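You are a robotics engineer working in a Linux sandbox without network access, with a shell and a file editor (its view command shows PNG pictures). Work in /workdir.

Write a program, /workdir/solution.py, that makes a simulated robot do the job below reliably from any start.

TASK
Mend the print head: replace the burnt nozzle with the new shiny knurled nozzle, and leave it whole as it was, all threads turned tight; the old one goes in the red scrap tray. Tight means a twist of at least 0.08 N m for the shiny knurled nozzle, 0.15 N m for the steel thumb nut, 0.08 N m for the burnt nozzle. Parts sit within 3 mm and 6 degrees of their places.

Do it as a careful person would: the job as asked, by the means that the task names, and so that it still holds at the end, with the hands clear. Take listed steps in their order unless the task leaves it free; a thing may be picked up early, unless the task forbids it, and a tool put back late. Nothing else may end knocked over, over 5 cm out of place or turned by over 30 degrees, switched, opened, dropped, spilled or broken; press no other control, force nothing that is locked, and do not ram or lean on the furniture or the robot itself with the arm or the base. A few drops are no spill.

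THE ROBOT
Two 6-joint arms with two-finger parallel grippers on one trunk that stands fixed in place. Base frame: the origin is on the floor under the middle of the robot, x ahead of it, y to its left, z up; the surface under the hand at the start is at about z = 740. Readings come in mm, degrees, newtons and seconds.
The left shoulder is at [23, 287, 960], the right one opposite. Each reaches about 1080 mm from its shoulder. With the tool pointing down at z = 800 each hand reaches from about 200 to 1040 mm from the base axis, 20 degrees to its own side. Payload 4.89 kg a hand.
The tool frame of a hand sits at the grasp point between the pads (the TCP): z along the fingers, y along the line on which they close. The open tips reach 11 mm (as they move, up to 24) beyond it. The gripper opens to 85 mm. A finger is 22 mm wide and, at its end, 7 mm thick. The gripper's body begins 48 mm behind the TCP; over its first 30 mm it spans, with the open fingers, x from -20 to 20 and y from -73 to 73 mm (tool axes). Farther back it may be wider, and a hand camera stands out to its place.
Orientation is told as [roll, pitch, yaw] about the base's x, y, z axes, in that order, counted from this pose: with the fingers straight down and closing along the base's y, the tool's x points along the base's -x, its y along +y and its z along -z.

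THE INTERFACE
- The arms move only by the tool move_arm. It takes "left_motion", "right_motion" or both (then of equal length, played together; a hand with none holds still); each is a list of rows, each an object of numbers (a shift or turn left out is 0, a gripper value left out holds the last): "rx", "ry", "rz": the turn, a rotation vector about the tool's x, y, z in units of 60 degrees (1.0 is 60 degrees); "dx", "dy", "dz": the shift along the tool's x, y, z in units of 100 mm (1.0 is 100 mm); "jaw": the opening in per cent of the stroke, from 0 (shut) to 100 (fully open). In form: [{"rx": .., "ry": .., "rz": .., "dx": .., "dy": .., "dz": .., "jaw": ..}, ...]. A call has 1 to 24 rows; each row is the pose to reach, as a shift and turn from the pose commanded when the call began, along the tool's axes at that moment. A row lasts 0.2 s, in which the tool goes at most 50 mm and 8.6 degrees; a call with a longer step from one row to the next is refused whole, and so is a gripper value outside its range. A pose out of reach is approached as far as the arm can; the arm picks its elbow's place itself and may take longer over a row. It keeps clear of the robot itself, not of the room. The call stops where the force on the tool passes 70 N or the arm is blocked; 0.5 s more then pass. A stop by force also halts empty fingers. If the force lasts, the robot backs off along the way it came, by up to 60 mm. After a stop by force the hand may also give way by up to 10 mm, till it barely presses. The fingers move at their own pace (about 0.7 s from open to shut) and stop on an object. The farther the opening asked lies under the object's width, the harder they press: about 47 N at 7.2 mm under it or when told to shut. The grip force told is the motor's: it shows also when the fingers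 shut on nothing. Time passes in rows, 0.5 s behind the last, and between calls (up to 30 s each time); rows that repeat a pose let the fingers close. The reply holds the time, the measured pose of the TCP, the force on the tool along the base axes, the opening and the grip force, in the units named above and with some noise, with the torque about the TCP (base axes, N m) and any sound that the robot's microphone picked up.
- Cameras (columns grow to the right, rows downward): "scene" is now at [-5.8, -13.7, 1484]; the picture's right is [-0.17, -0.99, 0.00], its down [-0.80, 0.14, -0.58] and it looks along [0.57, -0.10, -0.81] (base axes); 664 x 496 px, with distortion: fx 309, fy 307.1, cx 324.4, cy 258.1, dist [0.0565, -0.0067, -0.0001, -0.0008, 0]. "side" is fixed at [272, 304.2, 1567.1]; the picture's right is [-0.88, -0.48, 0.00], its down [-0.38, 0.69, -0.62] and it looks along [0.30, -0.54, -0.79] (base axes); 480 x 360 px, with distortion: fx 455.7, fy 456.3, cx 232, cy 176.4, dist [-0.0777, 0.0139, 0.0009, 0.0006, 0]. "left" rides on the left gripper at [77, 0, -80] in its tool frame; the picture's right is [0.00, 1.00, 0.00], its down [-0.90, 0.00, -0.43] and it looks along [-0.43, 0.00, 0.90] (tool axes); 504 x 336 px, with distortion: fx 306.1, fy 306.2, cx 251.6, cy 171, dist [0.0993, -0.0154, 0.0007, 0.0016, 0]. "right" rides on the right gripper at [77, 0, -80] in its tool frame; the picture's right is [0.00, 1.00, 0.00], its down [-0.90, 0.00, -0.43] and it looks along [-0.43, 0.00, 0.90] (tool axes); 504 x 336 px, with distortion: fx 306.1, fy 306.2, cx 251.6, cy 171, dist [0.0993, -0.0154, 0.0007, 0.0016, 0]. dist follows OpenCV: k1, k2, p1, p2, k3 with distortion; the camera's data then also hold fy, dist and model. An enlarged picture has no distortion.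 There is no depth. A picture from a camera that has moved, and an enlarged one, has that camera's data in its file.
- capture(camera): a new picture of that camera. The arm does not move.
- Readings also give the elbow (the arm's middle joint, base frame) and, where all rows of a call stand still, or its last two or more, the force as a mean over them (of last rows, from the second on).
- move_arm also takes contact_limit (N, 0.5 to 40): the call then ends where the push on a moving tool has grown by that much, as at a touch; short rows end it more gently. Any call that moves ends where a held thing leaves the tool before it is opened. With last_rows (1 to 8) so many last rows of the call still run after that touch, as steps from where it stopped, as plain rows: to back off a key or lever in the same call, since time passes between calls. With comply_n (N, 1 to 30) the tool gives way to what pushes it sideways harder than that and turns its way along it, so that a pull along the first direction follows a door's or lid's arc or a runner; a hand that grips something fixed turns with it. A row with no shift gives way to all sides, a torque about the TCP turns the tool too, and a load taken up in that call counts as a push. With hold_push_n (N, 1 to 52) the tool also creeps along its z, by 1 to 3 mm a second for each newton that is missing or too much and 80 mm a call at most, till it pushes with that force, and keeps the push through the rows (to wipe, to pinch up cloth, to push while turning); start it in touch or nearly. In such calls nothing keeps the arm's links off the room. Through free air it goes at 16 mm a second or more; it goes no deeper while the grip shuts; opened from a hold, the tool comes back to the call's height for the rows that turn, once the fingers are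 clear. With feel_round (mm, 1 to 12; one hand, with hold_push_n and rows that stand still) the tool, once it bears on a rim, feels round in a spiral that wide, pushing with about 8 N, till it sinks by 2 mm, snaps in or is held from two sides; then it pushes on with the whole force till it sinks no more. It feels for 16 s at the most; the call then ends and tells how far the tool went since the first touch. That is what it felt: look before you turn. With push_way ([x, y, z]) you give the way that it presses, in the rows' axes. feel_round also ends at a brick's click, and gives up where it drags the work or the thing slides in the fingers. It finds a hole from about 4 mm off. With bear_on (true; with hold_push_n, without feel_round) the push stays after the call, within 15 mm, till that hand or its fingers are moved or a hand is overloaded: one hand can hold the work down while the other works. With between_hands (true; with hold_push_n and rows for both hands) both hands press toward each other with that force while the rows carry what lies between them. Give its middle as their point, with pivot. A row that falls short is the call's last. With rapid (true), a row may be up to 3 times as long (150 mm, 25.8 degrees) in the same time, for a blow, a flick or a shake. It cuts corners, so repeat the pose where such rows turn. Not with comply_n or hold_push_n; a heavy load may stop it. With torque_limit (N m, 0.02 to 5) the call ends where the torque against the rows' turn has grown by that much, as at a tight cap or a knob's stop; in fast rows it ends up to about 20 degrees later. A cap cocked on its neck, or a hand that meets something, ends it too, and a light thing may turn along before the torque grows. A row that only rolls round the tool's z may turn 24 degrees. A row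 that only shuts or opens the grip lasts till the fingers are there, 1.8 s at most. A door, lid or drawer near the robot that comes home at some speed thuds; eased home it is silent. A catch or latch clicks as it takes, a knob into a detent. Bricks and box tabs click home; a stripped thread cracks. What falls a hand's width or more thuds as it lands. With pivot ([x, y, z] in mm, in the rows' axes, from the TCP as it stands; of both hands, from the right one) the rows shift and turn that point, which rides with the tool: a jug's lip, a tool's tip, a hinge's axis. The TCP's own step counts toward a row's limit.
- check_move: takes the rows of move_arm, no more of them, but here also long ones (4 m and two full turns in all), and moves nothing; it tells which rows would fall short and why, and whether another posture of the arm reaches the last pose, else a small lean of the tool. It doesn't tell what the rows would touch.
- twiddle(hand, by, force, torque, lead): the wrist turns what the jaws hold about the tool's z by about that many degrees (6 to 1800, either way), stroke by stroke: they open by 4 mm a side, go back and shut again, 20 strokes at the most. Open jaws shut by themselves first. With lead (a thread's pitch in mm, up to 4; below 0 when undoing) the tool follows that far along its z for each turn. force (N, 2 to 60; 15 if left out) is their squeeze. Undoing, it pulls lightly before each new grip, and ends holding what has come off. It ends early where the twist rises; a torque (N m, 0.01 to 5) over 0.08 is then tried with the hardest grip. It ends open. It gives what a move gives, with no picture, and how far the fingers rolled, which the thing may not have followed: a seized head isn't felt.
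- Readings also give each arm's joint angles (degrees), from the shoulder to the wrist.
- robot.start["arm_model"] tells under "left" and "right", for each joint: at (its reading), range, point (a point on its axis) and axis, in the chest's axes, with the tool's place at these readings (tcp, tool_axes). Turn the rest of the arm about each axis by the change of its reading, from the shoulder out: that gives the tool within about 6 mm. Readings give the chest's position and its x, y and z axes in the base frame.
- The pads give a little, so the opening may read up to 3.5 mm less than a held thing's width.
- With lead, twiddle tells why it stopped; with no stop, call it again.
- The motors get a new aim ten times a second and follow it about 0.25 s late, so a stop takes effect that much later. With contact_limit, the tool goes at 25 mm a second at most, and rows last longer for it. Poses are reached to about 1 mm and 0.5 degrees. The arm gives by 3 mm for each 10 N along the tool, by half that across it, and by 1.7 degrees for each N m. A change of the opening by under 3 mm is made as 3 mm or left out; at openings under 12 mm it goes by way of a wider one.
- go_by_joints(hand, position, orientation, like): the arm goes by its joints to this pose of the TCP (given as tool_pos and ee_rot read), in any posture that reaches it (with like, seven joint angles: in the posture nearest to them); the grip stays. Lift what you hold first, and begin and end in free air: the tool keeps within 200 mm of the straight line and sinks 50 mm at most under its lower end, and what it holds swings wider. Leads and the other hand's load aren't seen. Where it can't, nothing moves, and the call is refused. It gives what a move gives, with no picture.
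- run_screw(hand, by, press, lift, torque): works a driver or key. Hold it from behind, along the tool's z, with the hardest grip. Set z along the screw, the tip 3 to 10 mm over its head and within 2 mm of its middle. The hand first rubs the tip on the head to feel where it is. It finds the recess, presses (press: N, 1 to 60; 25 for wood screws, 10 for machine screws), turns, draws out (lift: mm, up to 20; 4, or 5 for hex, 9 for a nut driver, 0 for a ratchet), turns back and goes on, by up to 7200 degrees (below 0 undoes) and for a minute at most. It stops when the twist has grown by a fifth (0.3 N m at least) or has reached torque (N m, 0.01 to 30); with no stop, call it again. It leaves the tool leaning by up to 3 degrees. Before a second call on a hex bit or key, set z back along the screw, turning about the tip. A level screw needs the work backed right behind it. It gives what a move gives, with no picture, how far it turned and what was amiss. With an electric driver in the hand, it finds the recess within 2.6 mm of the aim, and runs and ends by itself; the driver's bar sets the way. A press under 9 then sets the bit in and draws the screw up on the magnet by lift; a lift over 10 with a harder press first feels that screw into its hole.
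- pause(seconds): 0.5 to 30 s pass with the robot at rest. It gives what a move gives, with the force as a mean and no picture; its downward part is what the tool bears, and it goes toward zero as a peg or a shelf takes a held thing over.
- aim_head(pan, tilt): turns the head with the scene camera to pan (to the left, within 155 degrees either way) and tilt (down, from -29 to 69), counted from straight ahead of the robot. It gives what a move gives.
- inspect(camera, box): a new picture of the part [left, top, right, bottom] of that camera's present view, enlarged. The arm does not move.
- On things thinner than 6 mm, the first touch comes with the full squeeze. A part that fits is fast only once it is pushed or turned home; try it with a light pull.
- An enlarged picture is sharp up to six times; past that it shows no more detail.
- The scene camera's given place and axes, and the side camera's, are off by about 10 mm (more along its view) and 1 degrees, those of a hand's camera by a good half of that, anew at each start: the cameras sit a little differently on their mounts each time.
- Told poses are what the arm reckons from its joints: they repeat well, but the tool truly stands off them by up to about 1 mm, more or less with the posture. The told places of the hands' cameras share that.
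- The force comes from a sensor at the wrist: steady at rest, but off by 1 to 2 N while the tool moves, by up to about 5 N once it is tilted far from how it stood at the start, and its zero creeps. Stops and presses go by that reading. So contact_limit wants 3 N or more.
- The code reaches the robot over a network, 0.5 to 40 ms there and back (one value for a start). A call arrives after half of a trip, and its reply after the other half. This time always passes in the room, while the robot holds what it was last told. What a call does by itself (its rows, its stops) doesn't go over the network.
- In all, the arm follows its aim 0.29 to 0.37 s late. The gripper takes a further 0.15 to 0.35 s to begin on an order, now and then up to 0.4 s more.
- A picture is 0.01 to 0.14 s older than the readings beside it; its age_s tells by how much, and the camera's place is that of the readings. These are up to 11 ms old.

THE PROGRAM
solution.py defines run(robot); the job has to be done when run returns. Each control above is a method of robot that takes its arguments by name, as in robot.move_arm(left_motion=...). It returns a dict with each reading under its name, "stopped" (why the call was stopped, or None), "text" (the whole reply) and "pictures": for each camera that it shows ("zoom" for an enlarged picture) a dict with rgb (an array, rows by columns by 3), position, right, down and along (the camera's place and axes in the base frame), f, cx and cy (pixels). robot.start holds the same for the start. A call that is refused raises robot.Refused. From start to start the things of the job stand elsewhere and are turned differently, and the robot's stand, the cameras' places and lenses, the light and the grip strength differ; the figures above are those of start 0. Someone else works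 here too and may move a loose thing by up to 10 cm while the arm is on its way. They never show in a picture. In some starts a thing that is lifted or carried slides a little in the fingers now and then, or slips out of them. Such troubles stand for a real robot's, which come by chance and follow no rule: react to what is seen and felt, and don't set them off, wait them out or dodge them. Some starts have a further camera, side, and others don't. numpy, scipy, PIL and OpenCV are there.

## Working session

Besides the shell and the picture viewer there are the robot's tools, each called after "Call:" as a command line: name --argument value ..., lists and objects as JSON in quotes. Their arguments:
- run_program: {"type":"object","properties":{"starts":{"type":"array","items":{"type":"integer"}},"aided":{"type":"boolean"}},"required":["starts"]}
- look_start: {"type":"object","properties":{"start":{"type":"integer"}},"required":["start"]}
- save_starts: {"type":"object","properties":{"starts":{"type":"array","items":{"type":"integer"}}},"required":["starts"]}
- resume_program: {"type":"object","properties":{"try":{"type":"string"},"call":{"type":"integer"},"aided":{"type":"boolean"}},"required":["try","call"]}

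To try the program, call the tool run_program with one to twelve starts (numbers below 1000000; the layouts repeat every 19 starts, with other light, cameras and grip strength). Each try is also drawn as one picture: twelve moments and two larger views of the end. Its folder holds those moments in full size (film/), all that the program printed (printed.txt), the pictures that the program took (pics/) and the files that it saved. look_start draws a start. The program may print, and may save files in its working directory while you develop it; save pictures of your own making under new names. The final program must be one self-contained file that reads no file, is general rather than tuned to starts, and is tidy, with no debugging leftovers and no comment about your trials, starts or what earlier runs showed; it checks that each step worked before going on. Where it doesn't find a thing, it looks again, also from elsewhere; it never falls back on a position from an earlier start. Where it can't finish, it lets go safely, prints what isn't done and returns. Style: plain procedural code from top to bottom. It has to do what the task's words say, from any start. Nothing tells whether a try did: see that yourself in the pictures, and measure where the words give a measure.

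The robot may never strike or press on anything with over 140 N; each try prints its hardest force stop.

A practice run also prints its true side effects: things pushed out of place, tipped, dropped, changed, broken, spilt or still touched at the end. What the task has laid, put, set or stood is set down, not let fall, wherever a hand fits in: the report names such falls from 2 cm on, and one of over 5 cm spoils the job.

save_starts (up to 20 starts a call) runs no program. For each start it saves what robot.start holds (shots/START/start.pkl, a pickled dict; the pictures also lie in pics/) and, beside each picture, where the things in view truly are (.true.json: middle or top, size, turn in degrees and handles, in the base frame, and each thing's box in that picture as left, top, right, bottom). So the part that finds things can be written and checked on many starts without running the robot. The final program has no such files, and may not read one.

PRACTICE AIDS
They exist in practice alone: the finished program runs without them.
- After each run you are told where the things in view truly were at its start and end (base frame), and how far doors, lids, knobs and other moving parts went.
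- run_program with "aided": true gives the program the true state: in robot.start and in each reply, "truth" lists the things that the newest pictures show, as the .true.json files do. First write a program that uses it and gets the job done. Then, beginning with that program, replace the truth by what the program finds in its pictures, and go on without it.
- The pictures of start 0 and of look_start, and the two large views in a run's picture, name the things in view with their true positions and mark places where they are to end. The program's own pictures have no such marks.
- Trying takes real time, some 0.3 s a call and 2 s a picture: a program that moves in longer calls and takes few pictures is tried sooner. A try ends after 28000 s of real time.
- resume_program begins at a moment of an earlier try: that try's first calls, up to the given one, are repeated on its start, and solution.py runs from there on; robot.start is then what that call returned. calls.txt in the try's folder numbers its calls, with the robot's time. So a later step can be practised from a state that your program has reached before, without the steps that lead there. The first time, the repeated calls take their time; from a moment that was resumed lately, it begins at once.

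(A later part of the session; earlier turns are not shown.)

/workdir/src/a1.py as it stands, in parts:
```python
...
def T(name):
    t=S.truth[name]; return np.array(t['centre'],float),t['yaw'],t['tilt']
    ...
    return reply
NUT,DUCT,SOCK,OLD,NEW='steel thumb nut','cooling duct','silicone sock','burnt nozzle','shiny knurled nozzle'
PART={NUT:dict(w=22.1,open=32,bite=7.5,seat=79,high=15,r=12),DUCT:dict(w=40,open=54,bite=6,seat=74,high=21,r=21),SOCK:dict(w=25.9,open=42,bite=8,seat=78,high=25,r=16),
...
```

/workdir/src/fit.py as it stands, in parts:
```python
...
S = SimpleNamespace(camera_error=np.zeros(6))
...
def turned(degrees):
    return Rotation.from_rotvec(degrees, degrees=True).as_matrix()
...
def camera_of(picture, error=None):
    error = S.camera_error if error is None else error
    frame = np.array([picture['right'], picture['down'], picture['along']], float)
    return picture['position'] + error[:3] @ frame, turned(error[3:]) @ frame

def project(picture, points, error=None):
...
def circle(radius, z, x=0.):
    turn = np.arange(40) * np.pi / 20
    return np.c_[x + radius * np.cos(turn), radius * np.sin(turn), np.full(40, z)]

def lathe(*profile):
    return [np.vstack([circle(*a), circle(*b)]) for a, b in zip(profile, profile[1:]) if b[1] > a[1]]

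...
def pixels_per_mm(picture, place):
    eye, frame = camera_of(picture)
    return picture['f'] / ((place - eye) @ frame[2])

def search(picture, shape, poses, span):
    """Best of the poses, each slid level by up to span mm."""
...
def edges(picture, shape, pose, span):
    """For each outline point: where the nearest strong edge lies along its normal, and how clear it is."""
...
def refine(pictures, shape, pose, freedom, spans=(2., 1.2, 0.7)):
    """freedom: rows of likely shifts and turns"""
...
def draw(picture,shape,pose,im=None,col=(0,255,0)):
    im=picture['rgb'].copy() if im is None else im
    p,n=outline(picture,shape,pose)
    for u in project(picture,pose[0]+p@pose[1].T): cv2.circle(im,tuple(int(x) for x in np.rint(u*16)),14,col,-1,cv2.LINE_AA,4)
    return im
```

```bash
cd /workdir; tail -32 runs/016_start13/log.txt | cut -c1-200; for s in 0 3 13 14 15 16 17 18; do echo "== $s"; grep -E "in tool" runs/016_start$s/log.txt | awk '{$1="";$2=""; print}' | sed -e 's/ in tool//' -e 's/steel thumb //' -e 's/cooling //' -e 's/silicone //' -e 's/shiny knurled nozzle/new/' -e 's/ nozzle//' -e 's/yaw [-0-9.]* //' -e 's/ w .*//' -e 's/\([0-9]\.[0-9]\)[0-9]/\1/g' | grep -vE "off hard|landed|above|pushed" | tr -s ' ' | tr '\n' ';'; echo; done
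```

```text
[143 553] [ 0.  0. 92.] [ -0.5   0.4 114.6]
[144 597]     twiddle fingers rolled: 383.0 | strokes: 5 | stopped: the twist at the wrist rose to the torque asked for F [0.1, -0.5, 0.8] M [0.09, 0.01, 0.0] w 22.3 z 854.2
[145 597] [ 0.  0. 91.] [  0.2   0.6 114.2]
[151 604] proof [0.1, 0.13, 0.26, 0.21, 0.13] 43.8 14.8 (array([515., 163., 831.]), 55.0, 0)
[155 608] (array([515., 163., 831.]), 55.0, 0)
[158 610] pick silicone sock [-28.  86.  12.] -133.0 0
[161 615] over silicone sock [0.6  0.7  0.42]
[163 616] gripped silicone sock in tool [-0.74  0.17 19.3 ] yaw -135.0 tilt 0 w 12.4 gf 43.6
[166 620] carried silicone sock in tool [-0.05 -0.5  19.4 ] yaw -93.0 tilt 0 w 12.4 gf 43.6
[168 621] above silicone sock in tool [ 0.14 -0.59 19.5 ] yaw -93.0 tilt 0 w 12.4 gf 43.4
[169 626] sock [ 0.   -0.2   1.12] (array([515., 163., 832.]), -93.0, 0)
[170 626] pushed silicone sock in tool [ 0.01 -0.35 18.7 ] yaw -93.0 tilt 0 w 25.2 gf 43.9
[174 634]     move_arm heard: snap | stopped in row 15 (left hand): touch F [0.3, 0.1, 2.7] M [-0.03, 0.03, 0.01] w 10.4 z 866.9
[174 634] pressed 842.9 [0.3, 0.1, 2.7] (array([515., 163., 831.]), -93.0, 0)
[177 636] (array([515., 163., 831.]), -93.0, 0)
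[180 640] pick cooling duct [ 71. 101.  10.] 60.0 0
[183 644] over cooling duct [0.5  0.52 0.4 ]
[185 645] gripped cooling duct in tool [22.27 -0.17 17.64] yaw 60.0 tilt 0 w 40.0 gf 44.1
[189 654] carried cooling duct in tool [22.27 -2.97 18.83] yaw -83.0 tilt 0 w 39.6 gf 43.8
[189 654] duct [  0.2    0.63 -18.9 ] 7.0
[191 655] above cooling duct in tool [23.07 -2.95 18.82] yaw -90.0 tilt 0 w 39.6 gf 43.8
[192 660]     move_arm stopped in row 20 (left hand): touch F [0.6, 0.1, 1.1] M [0.0, 0.08, 0.02] w 39.6 z 842.9
[192 660] duct [-0.    0.63  0.8 ] (array([515., 140., 825.]), -90.0, 0)
[193 660] seated cooling duct in tool [22.87 -2.93 17.83] yaw -90.0 tilt 0 w 39.6 gf 44.1
[197 663] (array([516., 141., 824.]), -91.0, 0)
[200 665] pick steel thumb nut [ -23. -132.    7.] -15.0 0
[203 668] over steel thumb nut [0.3  0.1  0.11]
[205 670] gripped steel thumb nut in tool [65.51 24.59 24.43] yaw -16.0 tilt 0 w 0.0 gf 30.9
[208 674] carried steel thumb nut in tool [  36.98 -139.67  152.16] yaw -16.0 tilt 0 w 0.0 gf 31.2
[210 676] above steel thumb nut in tool [  72.95 -279.23  119.11] yaw -16.0 tilt 0 w 0.0 gf 31.2
[211 679] nut [ 0.   -0.1  -1.89] (array([438., -13., 747.]), -16.0, 0)
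[212 681]     twiddle fingers rolled: 0.0 | strokes: 0 | stopped: the jaws are shut, and hold nothing F [-0.3, -0.6, 0.6] M [0.08, -0.03, -0.01] w 0.0 z 848.6
== 0
 off nut [-0.2 -0.2 26.5 ] tilt 0; carried nut [-0.7 0.4 26.8 ] tilt 0; seated duct [22.9 0.1 17.1] tilt 0; carried duct [22.1 0.5 17.4] tilt 0; seated sock [ 0.0 -0.1 18.9 ] tilt 0; off sock [ 0.4 -0.2 19.1 ] tilt 0; carried sock [ 0.3 -0.0 19. ] tilt 0; off burnt [ 0.3 0.0 24.2 ] tilt 1; carried burnt [ 1.1 -0.1 24.5 ] tilt 1; gripped new [ 4.5 -0.0 17.9] tilt 89; lifted new [ 5.3 -0.0 18.6] tilt 89; gripped new [-9.3 -0.1 17.8] tilt 90; lifted new [-8.5 0.4 17.9] tilt 90; level new [-10.2 -0.1 17.1] tilt 0; inserted new [-10.1 0.0 17.3] tilt 0; gripped sock [ 0.8 -0.7 19.3 ] tilt 0; carried sock [ 1.1 -0.5 17.8] tilt 0; gripped duct [23.0 0.2 17.2] tilt 0; carried duct [23.7 0.2 17.9] tilt 0; seated duct [23.0 0.1 14.7] tilt 8; gripped nut [ 0.2 0.1 24. ] tilt 0; carried nut [ 0.3 0.1 25.1 ] tilt 0;
== 3
 off nut [ 0.5 0.3 25.6] tilt 2; carried nut [-0.1 -0.1 26.1 ] tilt 1; seated duct [23.1 0.0 17.5] tilt 0; carried duct [23. 0.2 17.7] tilt 0; seated sock [ 0.0 0.0 18.8 ] tilt 0; off sock [ 0.4 0.0 18.8 ] tilt 0; carried sock [ 0.1 0.2 18.9 ] tilt 0; off burnt [-0.1 -0.6 24.7 ] tilt 1; carried burnt [-1.2 -0.1 24.7 ] tilt 1; gripped new [-8.4 0.1 17.0] tilt 90; lifted new [-9.0 0.1 17.9] tilt 90; level new [-8.3 -0.4 17.1] tilt 1; inserted new [-8.3 0.0 16.9] tilt 0; gripped sock [ 0.4 -0.1 19.9 ] tilt 0; carried sock [ 0.2 -0.0 20.7 ] tilt 0; gripped duct [22.8 0.1 17.6] tilt 0; carried duct [23.5 -0.4 18.1] tilt 0; seated duct [22.9 -0.4 14.7] tilt 8; gripped nut [ 0.0 -0.1 23.2 ] tilt 0; carried nut [-0.1 -0.1 24. ] tilt 1;
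== 13
 off nut [-0.7 -0.0 25.2 ] tilt 2; carried nut [-0.1 0.0 25.7 ] tilt 1; seated duct [22.8 -0.4 17.9 ] tilt 0; carried duct [22.3 -0.1 18.7] tilt 0; seated sock [ 0.1 -0.0 19. ] tilt 0; off sock [ 0.2 -0.1 19.1 ] tilt 0; carried sock [-0.3 -0.0 19.9 ] tilt 0; off burnt [ 0.7 -0.0 24.0] tilt 0; carried burnt [-0.1 0.2 24.5 ] tilt 1; gripped new [-8.7 0.4 18.1] tilt 90; lifted new [-8.8 0.1 17.3] tilt 90; level new [-8.9 -0.0 17.9] tilt 0; inserted new [-8.4 -0.3 18.4] tilt 0; gripped sock [-0.7 0.1 19.3 ] tilt 0; carried sock [-0.0 -0.5 19.4 ] tilt 0; gripped duct [22.2 -0.1 17.6] tilt 0; carried duct [22.2 -2.9 18.8] tilt 0; seated duct [22.8 -2.9 17.8] tilt 0; gripped nut [65.5 24.5 24.4] tilt 0; carried nut [ 36.9 -139.6 152.1] tilt 0;
== 14
 off nut [ 0.5 0.2 26. ] tilt 1; carried nut [ 0.9 -0.1 26.1 ] tilt 1; seated duct [22.8 -0.1 16.7] tilt 0; carried duct [21.5 0.0 17.5 ] tilt 0; seated sock [ 0.0 -0.4 19. ] tilt 0; off sock [ 0.0 -0.1 19.4 ] tilt 0; carried sock [-0. 0.2 19.7 ] tilt 0; off burnt [ 0.7 0.1 24.3 ] tilt 1; carried burnt [ 0.4 0.2 24.6 ] tilt 1; gripped new [-1.1 0.7 17.1 ] tilt 90; lifted new [-0.8 0.5 17.5 ] tilt 90; gripped new [-8.8 0.4 19.0] tilt 90; lifted new [-8.6 0.0 18.2] tilt 90; level new [-9.4 -0. 18.7] tilt 0; inserted new [-9.5 0.2 19.0] tilt 0; gripped sock [-0.5 0.3 18.6 ] tilt 0; carried sock [-0.1 -0.3 18.8 ] tilt 0; gripped duct [21.6 0.3 17.3] tilt 0; carried duct [23.6 -0.2 17.8] tilt 0; seated duct [22.4 0.1 17.3] tilt 0; gripped nut [-0.8 -0.1 23.6 ] tilt 1; carried nut [-1.9 -0.3 24.4 ] tilt 1;
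== 15
 off nut [ 0.1 -0.2 25.7 ] tilt 1; carried nut [-0.2 -0.2 26. ] tilt 1; seated duct [23.2 0.7 17.3] tilt 0; carried duct [22.8 0.4 17.6] tilt 0; seated sock [ 0.4 -0.1 18.6 ] tilt 0; off sock [ 0.6 0.0 18.7 ] tilt 0; carried sock [ 0.1 -0.4 19.1 ] tilt 0; off burnt [ 0.5 0.0 23.7 ] tilt 1; carried burnt [ 0.2 -0.5 24.2 ] tilt 1; gripped new [-9.3 0.1 17.2 ] tilt 90; lifted new [-9.2 -0.4 17.4 ] tilt 90; level new [-8.8 -0.3 18.0] tilt 1; inserted new [-8.9 0.1 17.9] tilt 0; gripped sock [ 0.1 0.6 19.2 ] tilt 0; carried sock [ 0.5 -0.3 19.7 ] tilt 0; gripped duct [22.4 0.1 17.4 ] tilt 0; carried duct [22.7 0.0 17.7] tilt 0; seated duct [22.2 -0.4 17.8] tilt 0; gripped nut [-0.2 -0.6 23.3 ] tilt 0; carried nut [-0.1 0.0 23.6 ] tilt 0;
== 16
 off nut [-0.2 -0.3 24.8] tilt 1; carried nut [-0.8 0.1 24.9 ] tilt 1; seated duct [22.6 -0.2 17.3] tilt 0; carried duct [23.0 0.6 17.8] tilt 0; seated sock [ 0.1 0.1 19.1 ] tilt 0; off sock [-0.0 -0.1 19.8 ] tilt 0; carried sock [-0.1 0.4 18.9 ] tilt 0; off burnt [-0.3 -0.4 25. ] tilt 0; carried burnt [ 0.5 -0.3 24.7 ] tilt 0; gripped new [-9.3 -0.0 16.8 ] tilt 90; lifted new [-8.8 0.5 17.5 ] tilt 90; gripped new [-0.7 -0.2 18.7 ] tilt 90; lifted new [-0.2 -0.0 18.4 ] tilt 90; gripped new [-7.8 -0.7 19.0] tilt 90; lifted new [-8.5 0.0 18.0] tilt 90; level new [-7.8 0.0 17.5 ] tilt 0; inserted new [-7.8 -0.3 17.8] tilt 0; gripped sock [-0.3 0.1 19.3 ] tilt 0; carried sock [-0.5 0.7 19.8 ] tilt 0; gripped duct [22.5 0. 17.1] tilt 0; carried duct [21.5 0.2 17.7] tilt 0; seated duct [21.0 0.1 14.9] tilt 8; gripped nut [ 0.5 -0.5 23.6 ] tilt 0; carried nut [ 1.0 0.6 23.9 ] tilt 0;
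== 17
 off nut [ 0.3 0.0 25. ] tilt 1; carried nut [ 0.1 -0.3 24.6 ] tilt 1; seated duct [23.1 0.3 17.0] tilt 0; carried duct [22.1 0.2 18. ] tilt 0; seated sock [ 0.0 -0.0 18.7 ] tilt 0; off sock [-0.1 0.3 19.3 ] tilt 0; carried sock [ 0.4 -0.4 19.3 ] tilt 0; off burnt [ 0.1 0.0 24.9 ] tilt 1; carried burnt [ 0.7 -0. 24.2 ] tilt 1; gripped new [-0.4 -0.0 17.4 ] tilt 90; lifted new [ 0.0 -0.0 17.7 ] tilt 90; gripped new [-9.6 -0.5 17.5] tilt 90; lifted new [-8.4 0.1 17.5 ] tilt 90; level new [-8.6 -0.2 17.5] tilt 1; inserted new [-8.7 0.0 17.4] tilt 0; gripped sock [ 0.7 0.4 19.2 ] tilt 0; carried sock [ 0.7 -0.3 19.5 ] tilt 0; gripped duct [23.6 -0.1 17.4] tilt 0; carried duct [23.6 -0.7 18.4] tilt 0; seated duct [23.5 -0.2 15.2] tilt 7; gripped nut [ 0.4 -0.2 24.1 ] tilt 1; carried nut [-0.4 -0.0 24. ] tilt 1;
== 18
 off nut [ 0.1 -0.0 26.2 ] tilt 1; carried nut [ 0.2 -0.5 25.4 ] tilt 1; seated duct [23.3 -0.1 16.8 ] tilt 0; carried duct [22.2 0.2 17.5] tilt 0; seated sock [ 0.7 0.0 19.8 ] tilt 0; off sock [ 0.8 0.2 20.4 ] tilt 0; carried sock [ 1.2 -0.2 19.8 ] tilt 0; off burnt [-0.2 -0.0 23.9 ] tilt 1; carried burnt [-0.2 0.3 24.1 ] tilt 1; gripped new [-1.2 0.3 16.9 ] tilt 90; lifted new [-1.6 0.2 17.3 ] tilt 90; gripped new [-9.0 0.5 18.5] tilt 90; lifted new [-8.7 0.6 17.8] tilt 90; level new [-8.4 -0.3 18.0] tilt 0; inserted new [-8.2 -0.2 18. ] tilt 0; gripped sock [-0.2 0.0 19.6 ] tilt 0; carried sock [-0.5 -0.0 19.8 ] tilt 0; gripped duct [22.8 -0.2 16.8] tilt 0; carried duct [23.2 0.2 17.6] tilt 0; seated duct [22.3 0.1 13.7] tilt 7; gripped nut [ 1.2 0.6 23.4 ] tilt 1; carried nut [ 1.0 -0.3 23.3 ] tilt 1;
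```

```bash
cd /workdir; cat > ds.py <<'E'
import sys,time,glob; sys.path.insert(0,'src')
from fit import *
def load(run):
    D=pickle.load(open(f'runs/{run}/data.pkl','rb'))
    for s in D['shots']:
        s['pic']['rgb']=cv2.imdecode(s['pic'].pop('png'),1)
        for k in ('position','right','down','along'): s['pic'][k]=np.array(s['pic'][k],float)
    return D
RUNS=['016_start%d'%s for s in (0,3,13,14,15,16,17,18)]+['015_start%d'%s for s in (0,3,7,10)]
def sheet(ims,cols,out='m.png',size=(504,336),labels=None):
    W,H=size; rows=(len(ims)+cols-1)//cols; M=np.zeros((rows*H,cols*W,3),np.uint8)
    for k,i in enumerate(ims):
        f=min(W/i.shape[1],H/i.shape[0]); i=cv2.resize(i,None,fx=f,fy=f,interpolation=cv2.INTER_AREA if f<1 else cv2.INTER_CUBIC)[:H,:W]
        M[k//cols*H:k//cols*H+i.shape[0],k%cols*W:k%cols*W+i.shape[1]]=i
        if labels: cv2.putText(M,labels[k],(k%cols*W+3,k//cols*H+13),0,0.45,(255,0,255),1)
    cv2.imwrite(out,M[:,:,::-1])
E
python - <<'E'
from ds import *
D=load('016_start14')
print([(i,s['tag']) for i,s in enumerate(D['shots'])])
sh=[s for s in D['shots'] if s['tag'] in('low zoom','head nonut','head noduct','head nosock','head new','head newtight','head sock','head duct','head done')]
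sheet([s['pic']['rgb'] for s in sh],3,labels=[s['tag'] for s in sh])
E
```

```text
[(0, 'scene'), (1, 'high'), (2, 'high zoom'), (3, 'high'), (4, 'high zoom'), (5, 'high'), (6, 'high zoom'), (7, 'high'), (8, 'high zoom'), (9, 'low zoom'), (10, 'low zoom'), (11, 'low zoom'), (12, 'low zoom'), (13, 'off'), (14, 'off hard'), (15, 'carried'), (16, 'landed'), (17, 'table steel thumb nut'), (18, 'head nonut'), (19, 'seated'), (20, 'carried'), (21, 'landed'), (22, 'table cooling duct'), (23, 'head noduct'), (24, 'seated'), (25, 'off'), (26, 'carried'), (27, 'landed'), (28, 'table silicone sock'), (29, 'head nosock'), (30, 'off'), (31, 'off hard'), (32, 'tray'), (33, 'carried'), (34, 'landed'), (35, 'table burnt nozzle'), (36, 'tray'), (37, 'before shiny knurled nozzle'), (38, 'table shiny knurled nozzle'), (39, 'table shiny knurled nozzle'), (40, 'near shiny knurled nozzle'), (41, 'gripped'), (42, 'lifted'), (43, 'replaced'), (44, 'before shiny knurled nozzle'), (45, 'table shiny knurled nozzle'), (46, 'table shiny knurled nozzle'), (47, 'near shiny knurled nozzle'), (48, 'gripped'), (49, 'lifted'), (50, 'level'), (51, 'level'), (52, 'inserted'), (53, 'head new'), (54, 'screwed'), (55, 'screwed'), (56, 'head newtight'), (57, 'before silicone sock'), (58, 'table silicone sock'), (59, 'gripped'), (60, 'carried'), (61, 'above'), (62, 'pushed'), (63, 'head sock'), (64, 'before cooling duct'), (65, 'table cooling duct'), (66, 'gripped'), (67, 'carried'), (68, 'above'), (69, 'seated'), (70, 'head duct'), (71, 'before steel thumb nut'), (72, 'table steel thumb nut'), (73, 'gripped'), (74, 'carried'), (75, 'above'), (76, 'screwed'), (77, 'screwed'), (78, 'screwed'), (79, 'head done')]
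```

View /workdir/m.png

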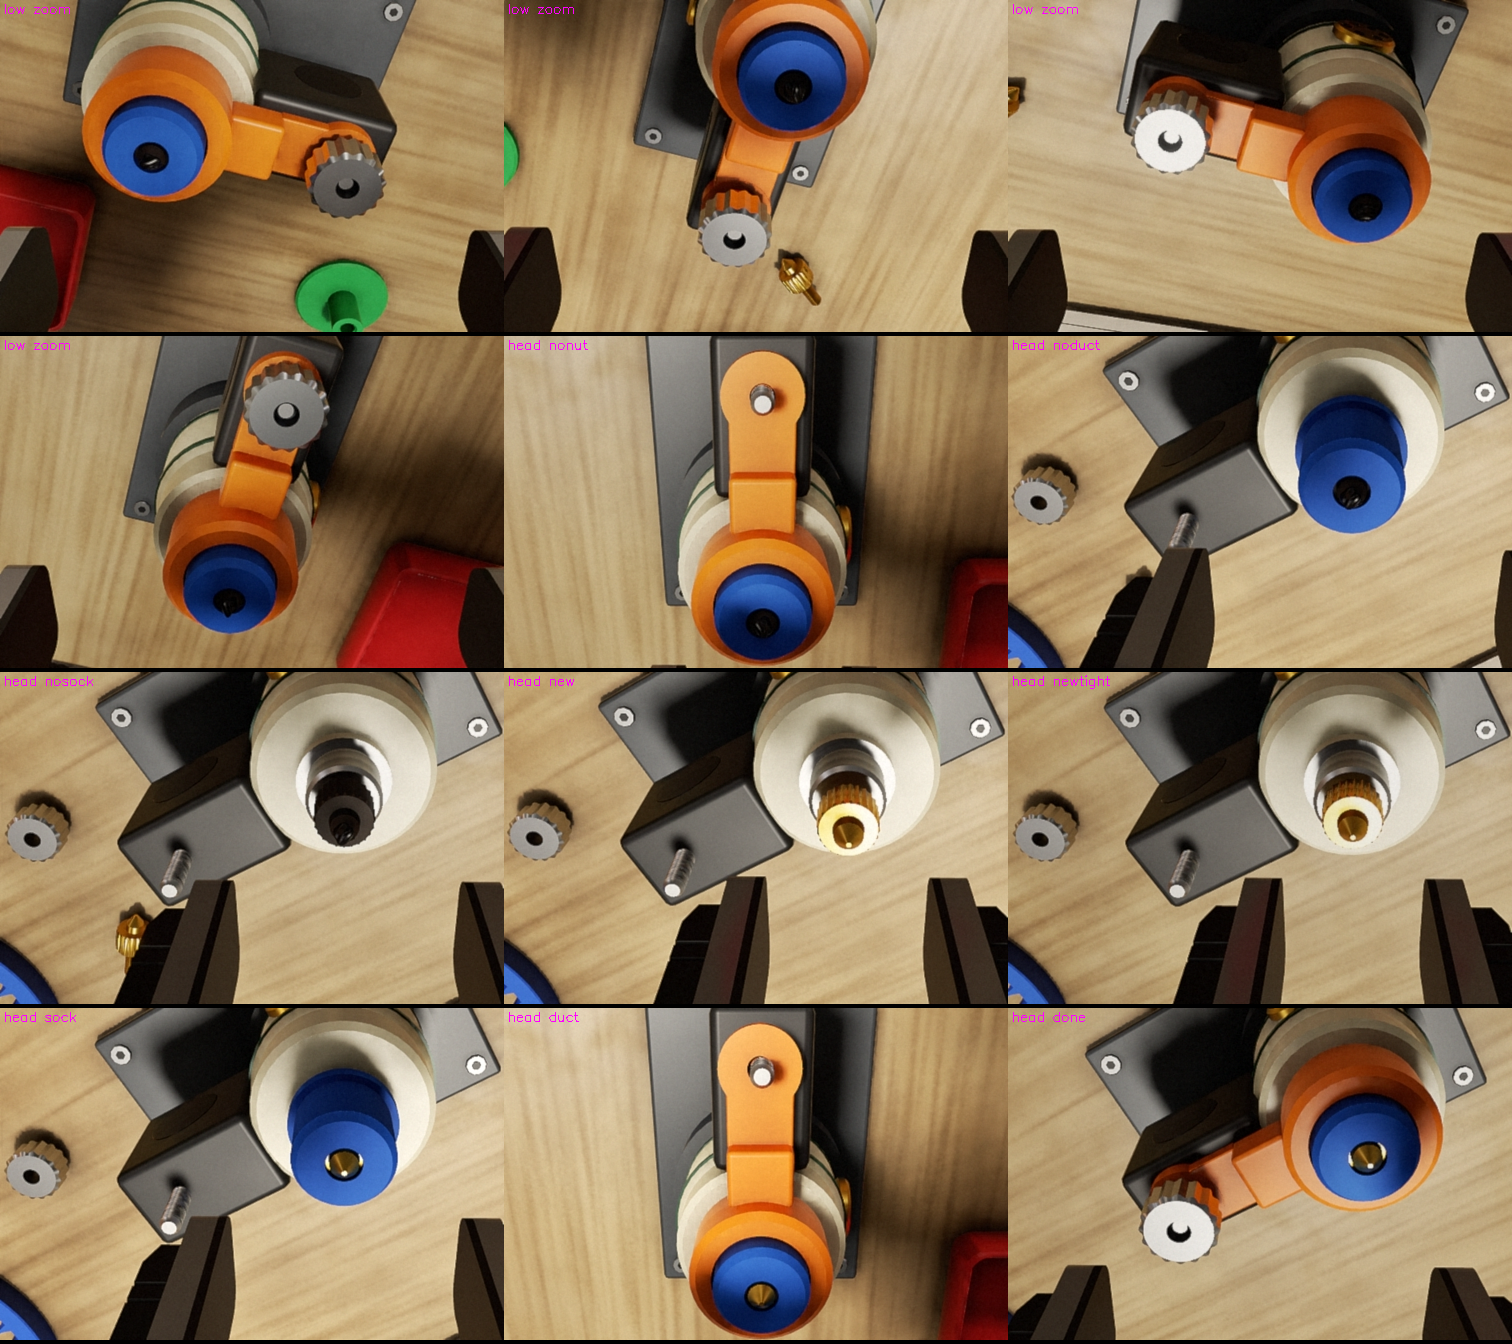

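```bash
cd /workdir; python - <<'E'
from ds import *
D=load('016_start14')
sh=[D['shots'][i] for i in (13,17,73,75, 19,22,67,68, 25,28,60,61, 30,35,48,50,52,47,51,36)]
sheet([s['pic']['rgb'] for s in sh],4,labels=[s['tag'] for s in sh],size=(420,280))
E
```

```text
(no output)
```

View /workdir/m.png

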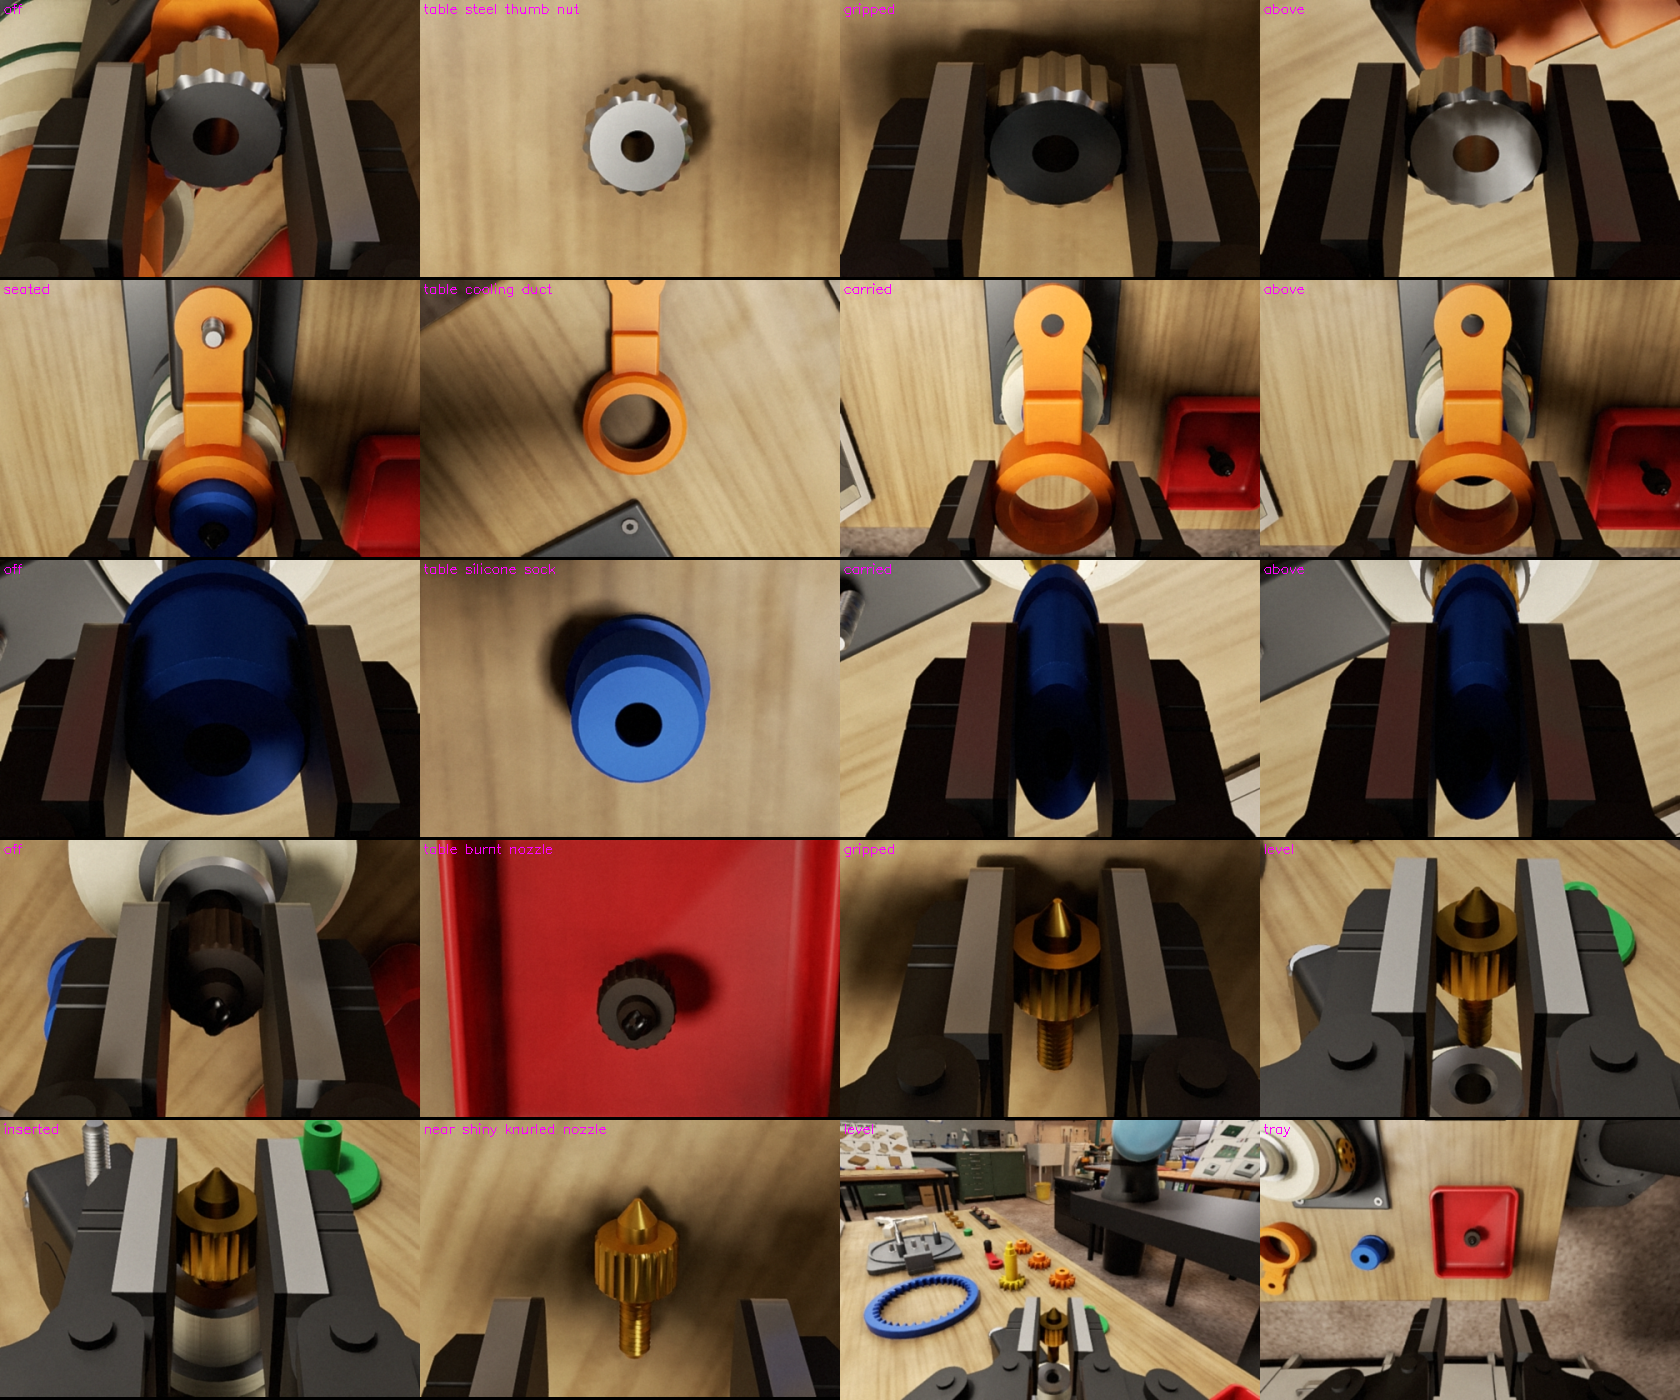

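```bash
cd /workdir; cat > t7.py <<'E'
from ds import *
I=np.eye(3)
def ring(r,w=(1,1,0.7)): return SimpleNamespace(solids=[],rims=[circle(r,0)],pitch=0.8,weights=w)
NUT=SimpleNamespace(solids=[],rims=[circle(9.3,0),circle(3.2,0)],pitch=0.7,weights=(1,1,1))
SOCK=SimpleNamespace(solids=[],rims=[circle(12.6,-4),circle(4.3,0)],pitch=0.7,weights=(1,1,0.5))
res={}
for run in RUNS[:8]:
    D=load(run); T={t['name']:t for t in D['truth0']}
    h=np.array(T['silicone sock']['centre']); h[2]=740
    pics=[s['pic'] for s in D['shots'] if s['tag'] in('high zoom','low zoom')]
    S.camera_error=np.zeros(6); obs=[]
    X=np.array([h+[0,0,103],h+[0,-54,94]])
    sc=[]
    for p in pics:
        for k,sh in enumerate((SOCK,NUT)):
            q,pose=search(p,sh,[(X[k],I)],14); sc.append(q)
            obs.append((p,k,project(p,pose[0]),pixels_per_mm(p,X[k])))
    def f(x):
        Y=X+np.c_[x[6:].reshape(2,2),[0,0]]
        return np.r_[np.concatenate([(project(p,Y[k],x[:6])-u)/s for p,k,u,s in obs])/0.3,x[:3]/5,x[3:6]/0.6]
    o=least_squares(f,np.zeros(10),loss='cauchy'); x=o.x
    print(run,'coarse',x,'res',np.abs(o.fun[:-6]).max()*.3,np.round([min(sc[::2]),min(sc[1::2])],2))
    C=np.array([[0,4.3,103],[0,12.6,99],[1,9.3,94],[1,3.2,94]]); x=np.r_[x,np.zeros(8)]
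    for span in (1.2,0.8,0.6):
        S.camera_error=x[:6]; Y=X+np.c_[x[6:10].reshape(2,2),[0,0]]; E=[]
        for p in pics:
            for j,(k,r,z) in enumerate(C):
                r=r+x[10+j]; z=z+x[14+j]; c=np.r_[Y[int(k),:2],740+z]
                pts,n,px,cl=edges(p,ring(r),(c,I),span); E.append((p,j,pts/r,n,px,cl))
        def f(x):
            Y=X+np.c_[x[6:10].reshape(2,2),[0,0]]; out=[]
            for p,j,u,n,px,cl in E:
                k,r,z=C[j]; P=np.r_[Y[int(k),:2],740+z+x[14+j]]+u*(r+x[10+j])
                out.append(((project(p,P,x[:6])-px)*n).sum(1)*cl/0.15)
            return np.r_[np.concatenate(out),x[:3]/5,x[3:6]/0.6,x[17]*20,(np.linalg.norm((Y[0]-Y[1])[:2])-54)*20]
        o=least_squares(f,x,loss='cauchy'); x=o.x
    print('   ',x[:6],'xy',x[6:10],'r',C[:,1]+x[10:14],'z',C[:,2]+x[14:],'med',np.median(np.abs(o.fun))*.15)
    res[run]=x
pickle.dump(res,open('cal1.pkl','wb'))
E
time python t7.py
```

```text
016_start0 coarse [ 1.07  0.27  8.29  0.73  0.17  0.11  1.94 -0.18  1.7   0.57] res 0.9287599759975012 [0.53 0.42]
    [ 0.69 -0.49  6.42  1.04 -0.    0.61] xy [1.56 0.34 1.88 0.29] r [ 4.12 13.14  9.6   3.08] z [103.45 100.4   94.27  94.  ] med 0.06714030504465328
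016_start3 coarse [-4.12 -3.85  7.73 -0.18  0.03 -0.01  0.92  1.15  0.87  1.19] res 7.764204925541797 [0.5  0.25]
    [-4.53 -3.25  7.73 -0.24 -0.11  0.25] xy [0.49 1.26 0.97 1.29] r [ 4.12 13.22  9.57  3.1 ] z [103.49 100.64  94.31  94.  ] med 0.06770317519359509
016_start13 coarse [ 1.78 -4.25  1.01  0.21  0.01  0.03 -1.45  0.16 -1.02  0.15] res 0.44805469324060004 [0.67 0.44]
    [ 1.71 -4.43  0.01  0.32 -0.03  0.11] xy [-1.65  0.09 -0.99  0.12] r [ 4.33 13.15  9.51  3.17] z [103.41 100.59  94.14  94.  ] med 0.062042033489159536
016_start14 coarse [-1.16 -0.11 -1.02 -0.13  0.28  0.08 -0.56 -1.02 -0.77 -0.91] res 0.4102876094451927 [0.64 0.44]
    [ 0.78 -0.1  -1.69 -0.07  0.9  -1.29] xy [ 0.02 -0.98 -1.49 -0.96] r [ 4.24 13.14  9.54  3.17] z [103.23 100.24  94.26  94.  ] med 0.06574381436819318
016_start15 coarse [ 1.63  1.4   4.13 -0.08 -0.05  0.01  0.99  0.79  0.66  0.11] res 3.343012449286497 [0.43 0.26]
    [ 2.35  3.11  8.09 -0.49  0.23 -0.8 ] xy [1.16 0.71 0.4  0.72] r [ 4.27 13.12  9.55  3.16] z [103.36 100.32  94.14  94.  ] med 0.07531357908262389
016_start16 coarse [-0.72 -2.84 -4.7  -0.22 -0.   -0.01  1.18 -0.42  0.75 -0.52] res 0.6219936783679757 [0.63 0.41]
    [-0.81 -2.4  -4.7  -0.3  -0.02  0.04] xy [ 1.13 -0.5   0.96 -0.49] r [ 4.32 13.17  9.52  3.19] z [103.37 100.57  94.16  94.  ] med 0.06482989153291213
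016_start17 coarse [ -4.99   7.95 -11.6   -0.13   0.31   0.06  -1.2   -0.82  -0.76  -0.28] res 0.6623824647599645 [0.66 0.41]
    [ -5.7    8.11 -13.39  -0.07   0.13   0.34] xy [-1.4  -0.63 -0.61 -0.57] r [ 4.34 13.13  9.5   3.22] z [103.39 100.42  94.33  94.  ] med 0.07059292089108005
016_start18 coarse [-8.15 -0.11 -0.6  -0.67  0.31  0.11 -0.88 -0.97 -0.91 -0.67] res 0.5911573758939989 [0.63 0.46]
    [-21.62   1.99  -0.18  -0.54  -3.93   8.98] xy [-5.49 -1.22  3.66 -0.43] r [ 4.33 13.14  9.53  3.19] z [103.17 100.29  94.1   94.  ] med 0.06572698789919768
real	0m24.149s
user	0m30.946s
sys	0m0.563s
```

```bash
cd /workdir; sed -i 's/(np.linalg.norm((Y\[0\]-Y\[1\])\[:2\])-54)\*20\]/((Y[0]-Y[1])[:2]-[0,54])*20]/; s/C=np.array(\[\[0,4.3,103\],\[0,12.6,99\],\[1,9.3,94\],\[1,3.2,94\]\])/C=np.array([[0,4.25,103.3],[0,13.1,100.4],[1,9.5,94.1],[1,3.17,94]])/; s/RUNS\[:8\]/RUNS/' t7.py; python t7.py | grep -v coarse; grep -h "touch \[" runs/016*/log.txt | awk 'NR%2==0'
cat >> src/fit.py <<'E'
def block(x0, x1, y, z0, z1):
    return np.array([(x, side * y, z) for x in (x0, x1) for side in (-1, 1) for z in (z0, z1)], float)
NUT_S=SimpleNamespace(solids=lathe((7,0),(7,2),(10.6,2),(10.6,13.8),(9.5,15)),rims=[circle(9.53,15.1),circle(3.17,15)],pitch=0.8,weights=(1,1,1))
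SOCK_S=SimpleNamespace(solids=lathe((15,0),(15,3),(13.5,3),(13.5,20),(12.8,22.6),(4.25,25.3)),rims=[circle(4.25,25.3)],pitch=0.9,weights=(1,1,0.4))
DUCT_S=SimpleNamespace(solids=lathe((20,0),(20,17),(17,21))+[block(15,33,8,0,11),block(30,50,8,0,5),np.vstack([circle(11,0,54),circle(11,5,54)])],rims=[circle(14.3,21),circle(3.4,5,54)],pitch=1.2,weights=(1,1,0.3))
E
cat > t8.py <<'E'
from ds import *
cal=pickle.load(open('cal1.pkl','rb'))
run='016_start14'; D=load(run); S.camera_error=cal[run][:6]
T={t['name']:t for t in D['truth0']}; h=np.array(T['silicone sock']['centre'])+np.r_[cal[run][6:8],0]; h[2]=740
ims=[]
def one(i,sh,z,yaws=[0],p=None):
    s=D['shots'][i]; g=np.r_[s['tcp'][:2] if p is None else p[:2],z]
    q,pose=search(s['pic'],sh,[(g,turned([0,0,y])) for y in yaws],6)
    q2,pose=refine([s['pic']],sh,pose,np.diag([5,5,0,0,0,10.])[[0,1,5]])
    print(s['tag'],q,q2,pose[0]-g); ims.append(draw(s['pic'],sh,pose))
def at(i): return D['shots'][i]['tcp'][2]
one(17,NUT_S,740); one(73,NUT_S,740); one(75,NUT_S,at(75)-23.9-7.5)
one(28,SOCK_S,740); one(24,SOCK_S,818); one(23,SOCK_S,818)
Y=range(0,360,5)
one(65,DUCT_S,740,Y); one(66,DUCT_S,740,Y); one(18,DUCT_S,814,Y)
sheet(ims,3,size=(570,380))
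E
python t8.py
```

```text
    [ 1.15 -0.44  6.54  1.03  0.15  0.29] xy [1.71 0.33 1.71 0.32] r [ 4.11 13.17  9.59  3.08] z [103.49 100.52  94.32  94.  ] med 0.06981109505585924
    [-3.84 -3.23  7.83 -0.25  0.11 -0.24] xy [0.72 1.26 0.72 1.31] r [ 4.13 13.24  9.57  3.1 ] z [103.52 100.69  94.31  94.  ] med 0.06663134838211573
    [ 2.72 -4.28  0.28  0.28  0.28 -0.53] xy [-1.31  0.06 -1.31  0.16] r [ 4.32 13.13  9.5   3.16] z [103.42 100.64  94.14  94.  ] med 0.0628545721840371
    [-1.36 -0.1  -1.57 -0.07  0.22  0.14] xy [-0.75 -1.01 -0.76 -0.99] r [ 4.24 13.15  9.54  3.16] z [103.24 100.32  94.27  94.  ] med 0.06980401377040861
    [ 1.41  2.99  8.14 -0.47 -0.1  -0.09] xy [0.76 0.72 0.76 0.73] r [ 4.27 13.16  9.55  3.16] z [103.32 100.49  94.11  94.  ] med 0.08320390003826209
    [-1.06 -2.41 -4.7  -0.3  -0.09  0.2 ] xy [ 1.05 -0.5   1.04 -0.49] r [ 4.3  13.16  9.52  3.19] z [103.42 100.57  94.17  94.  ] med 0.06504883645113824
    [ -4.6    8.07 -13.33  -0.08   0.49  -0.41] xy [-1.   -0.64 -1.   -0.55] r [ 4.35 13.13  9.5   3.22] z [103.39 100.4   94.35  94.  ] med 0.07314959554324495
    [-18.32   1.25  -0.47  -0.56  -2.88   6.72] xy [-4.34 -1.07  2.48 -0.6 ] r [ 4.32 13.15  9.52  3.19] z [103.2  100.38  94.13  94.  ] med 0.06852842059925607
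    [ 5.23 -0.52  6.59  1.09  1.51 -2.47] xy [3.15 0.38 0.22 0.43] r [ 4.1  13.22  9.59  3.1 ] z [103.55 100.61  94.31  94.  ] med 0.06738609718448693
    [-3.76 -3.31  7.82 -0.24  0.13 -0.21] xy [0.71 1.3  0.71 1.35] r [ 4.12 13.24  9.57  3.09] z [103.53 100.65  94.35  94.  ] med 0.06666652344840551
    [-5.45 -2.   -5.77  0.17 -0.02 -0.07] xy [0.09 0.61 0.09 0.59] r [ 4.13 13.23  9.58  3.09] z [103.79 100.82  94.42  94.  ] med 0.0648784905859528
    [-0.21 -1.7  -5.6   0.08  0.13 -0.66] xy [0.82 1.02 0.81 1.03] r [ 4.14 13.24  9.58  3.05] z [103.59 100.73  94.21  94.  ] med 0.07747901297613353
[27 38] touch [565.4 -91.  857.9] [-0.1, 0.1, 1.0]
[27 38] touch [514.6 108.7 857.3] [-0.1, 0.1, 0.5]
[27 38] touch [565.1 -40.9 857.6] [-0.3, 0.2, 0.7]
[27 38] touch [565.  -41.  857.6] [-0.2, -0.3, 0.6]
[27 39] touch [514.6 -41.2 857.9] [0.3, -0.1, 0.4]
[27 39] touch [664.9 -91.2 857.6] [0.1, -0.5, 0.5]
[27 39] touch [464.8 -41.4 857.4] [0.3, -0.5, 0.3]
[27 38] touch [614.6 -41.1 857.9] [-0.1, 0.0, 0.4]
table steel thumb nut 0.49901736 0.46530690122640045 [-0.55 -1.83  0.  ]
gripped 0.5665537 0.6470086053915028 [-0.65  0.33  0.  ]
above 0.44904372 0.565669481571935 [ 0.85 -1.86  0.  ]
table silicone sock 0.77742344 0.8076065123761736 [-0.43 -2.08  0.  ]
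seated 0.6005293 0.519627355679455 [-0.61 -1.51  0.  ]
head noduct 0.7203074 0.6924544230376644 [-0.82 -1.43  0.  ]
table cooling duct 0.111254916 0.09979184060027844 [7.83 3.21 0.  ]
gripped 0.4732818 0.36887496373918816 [-0.29 -2.02  0.  ]
head nonut 0.6237428 0.47235089757521626 [-0.33 -0.03  0.  ]
```

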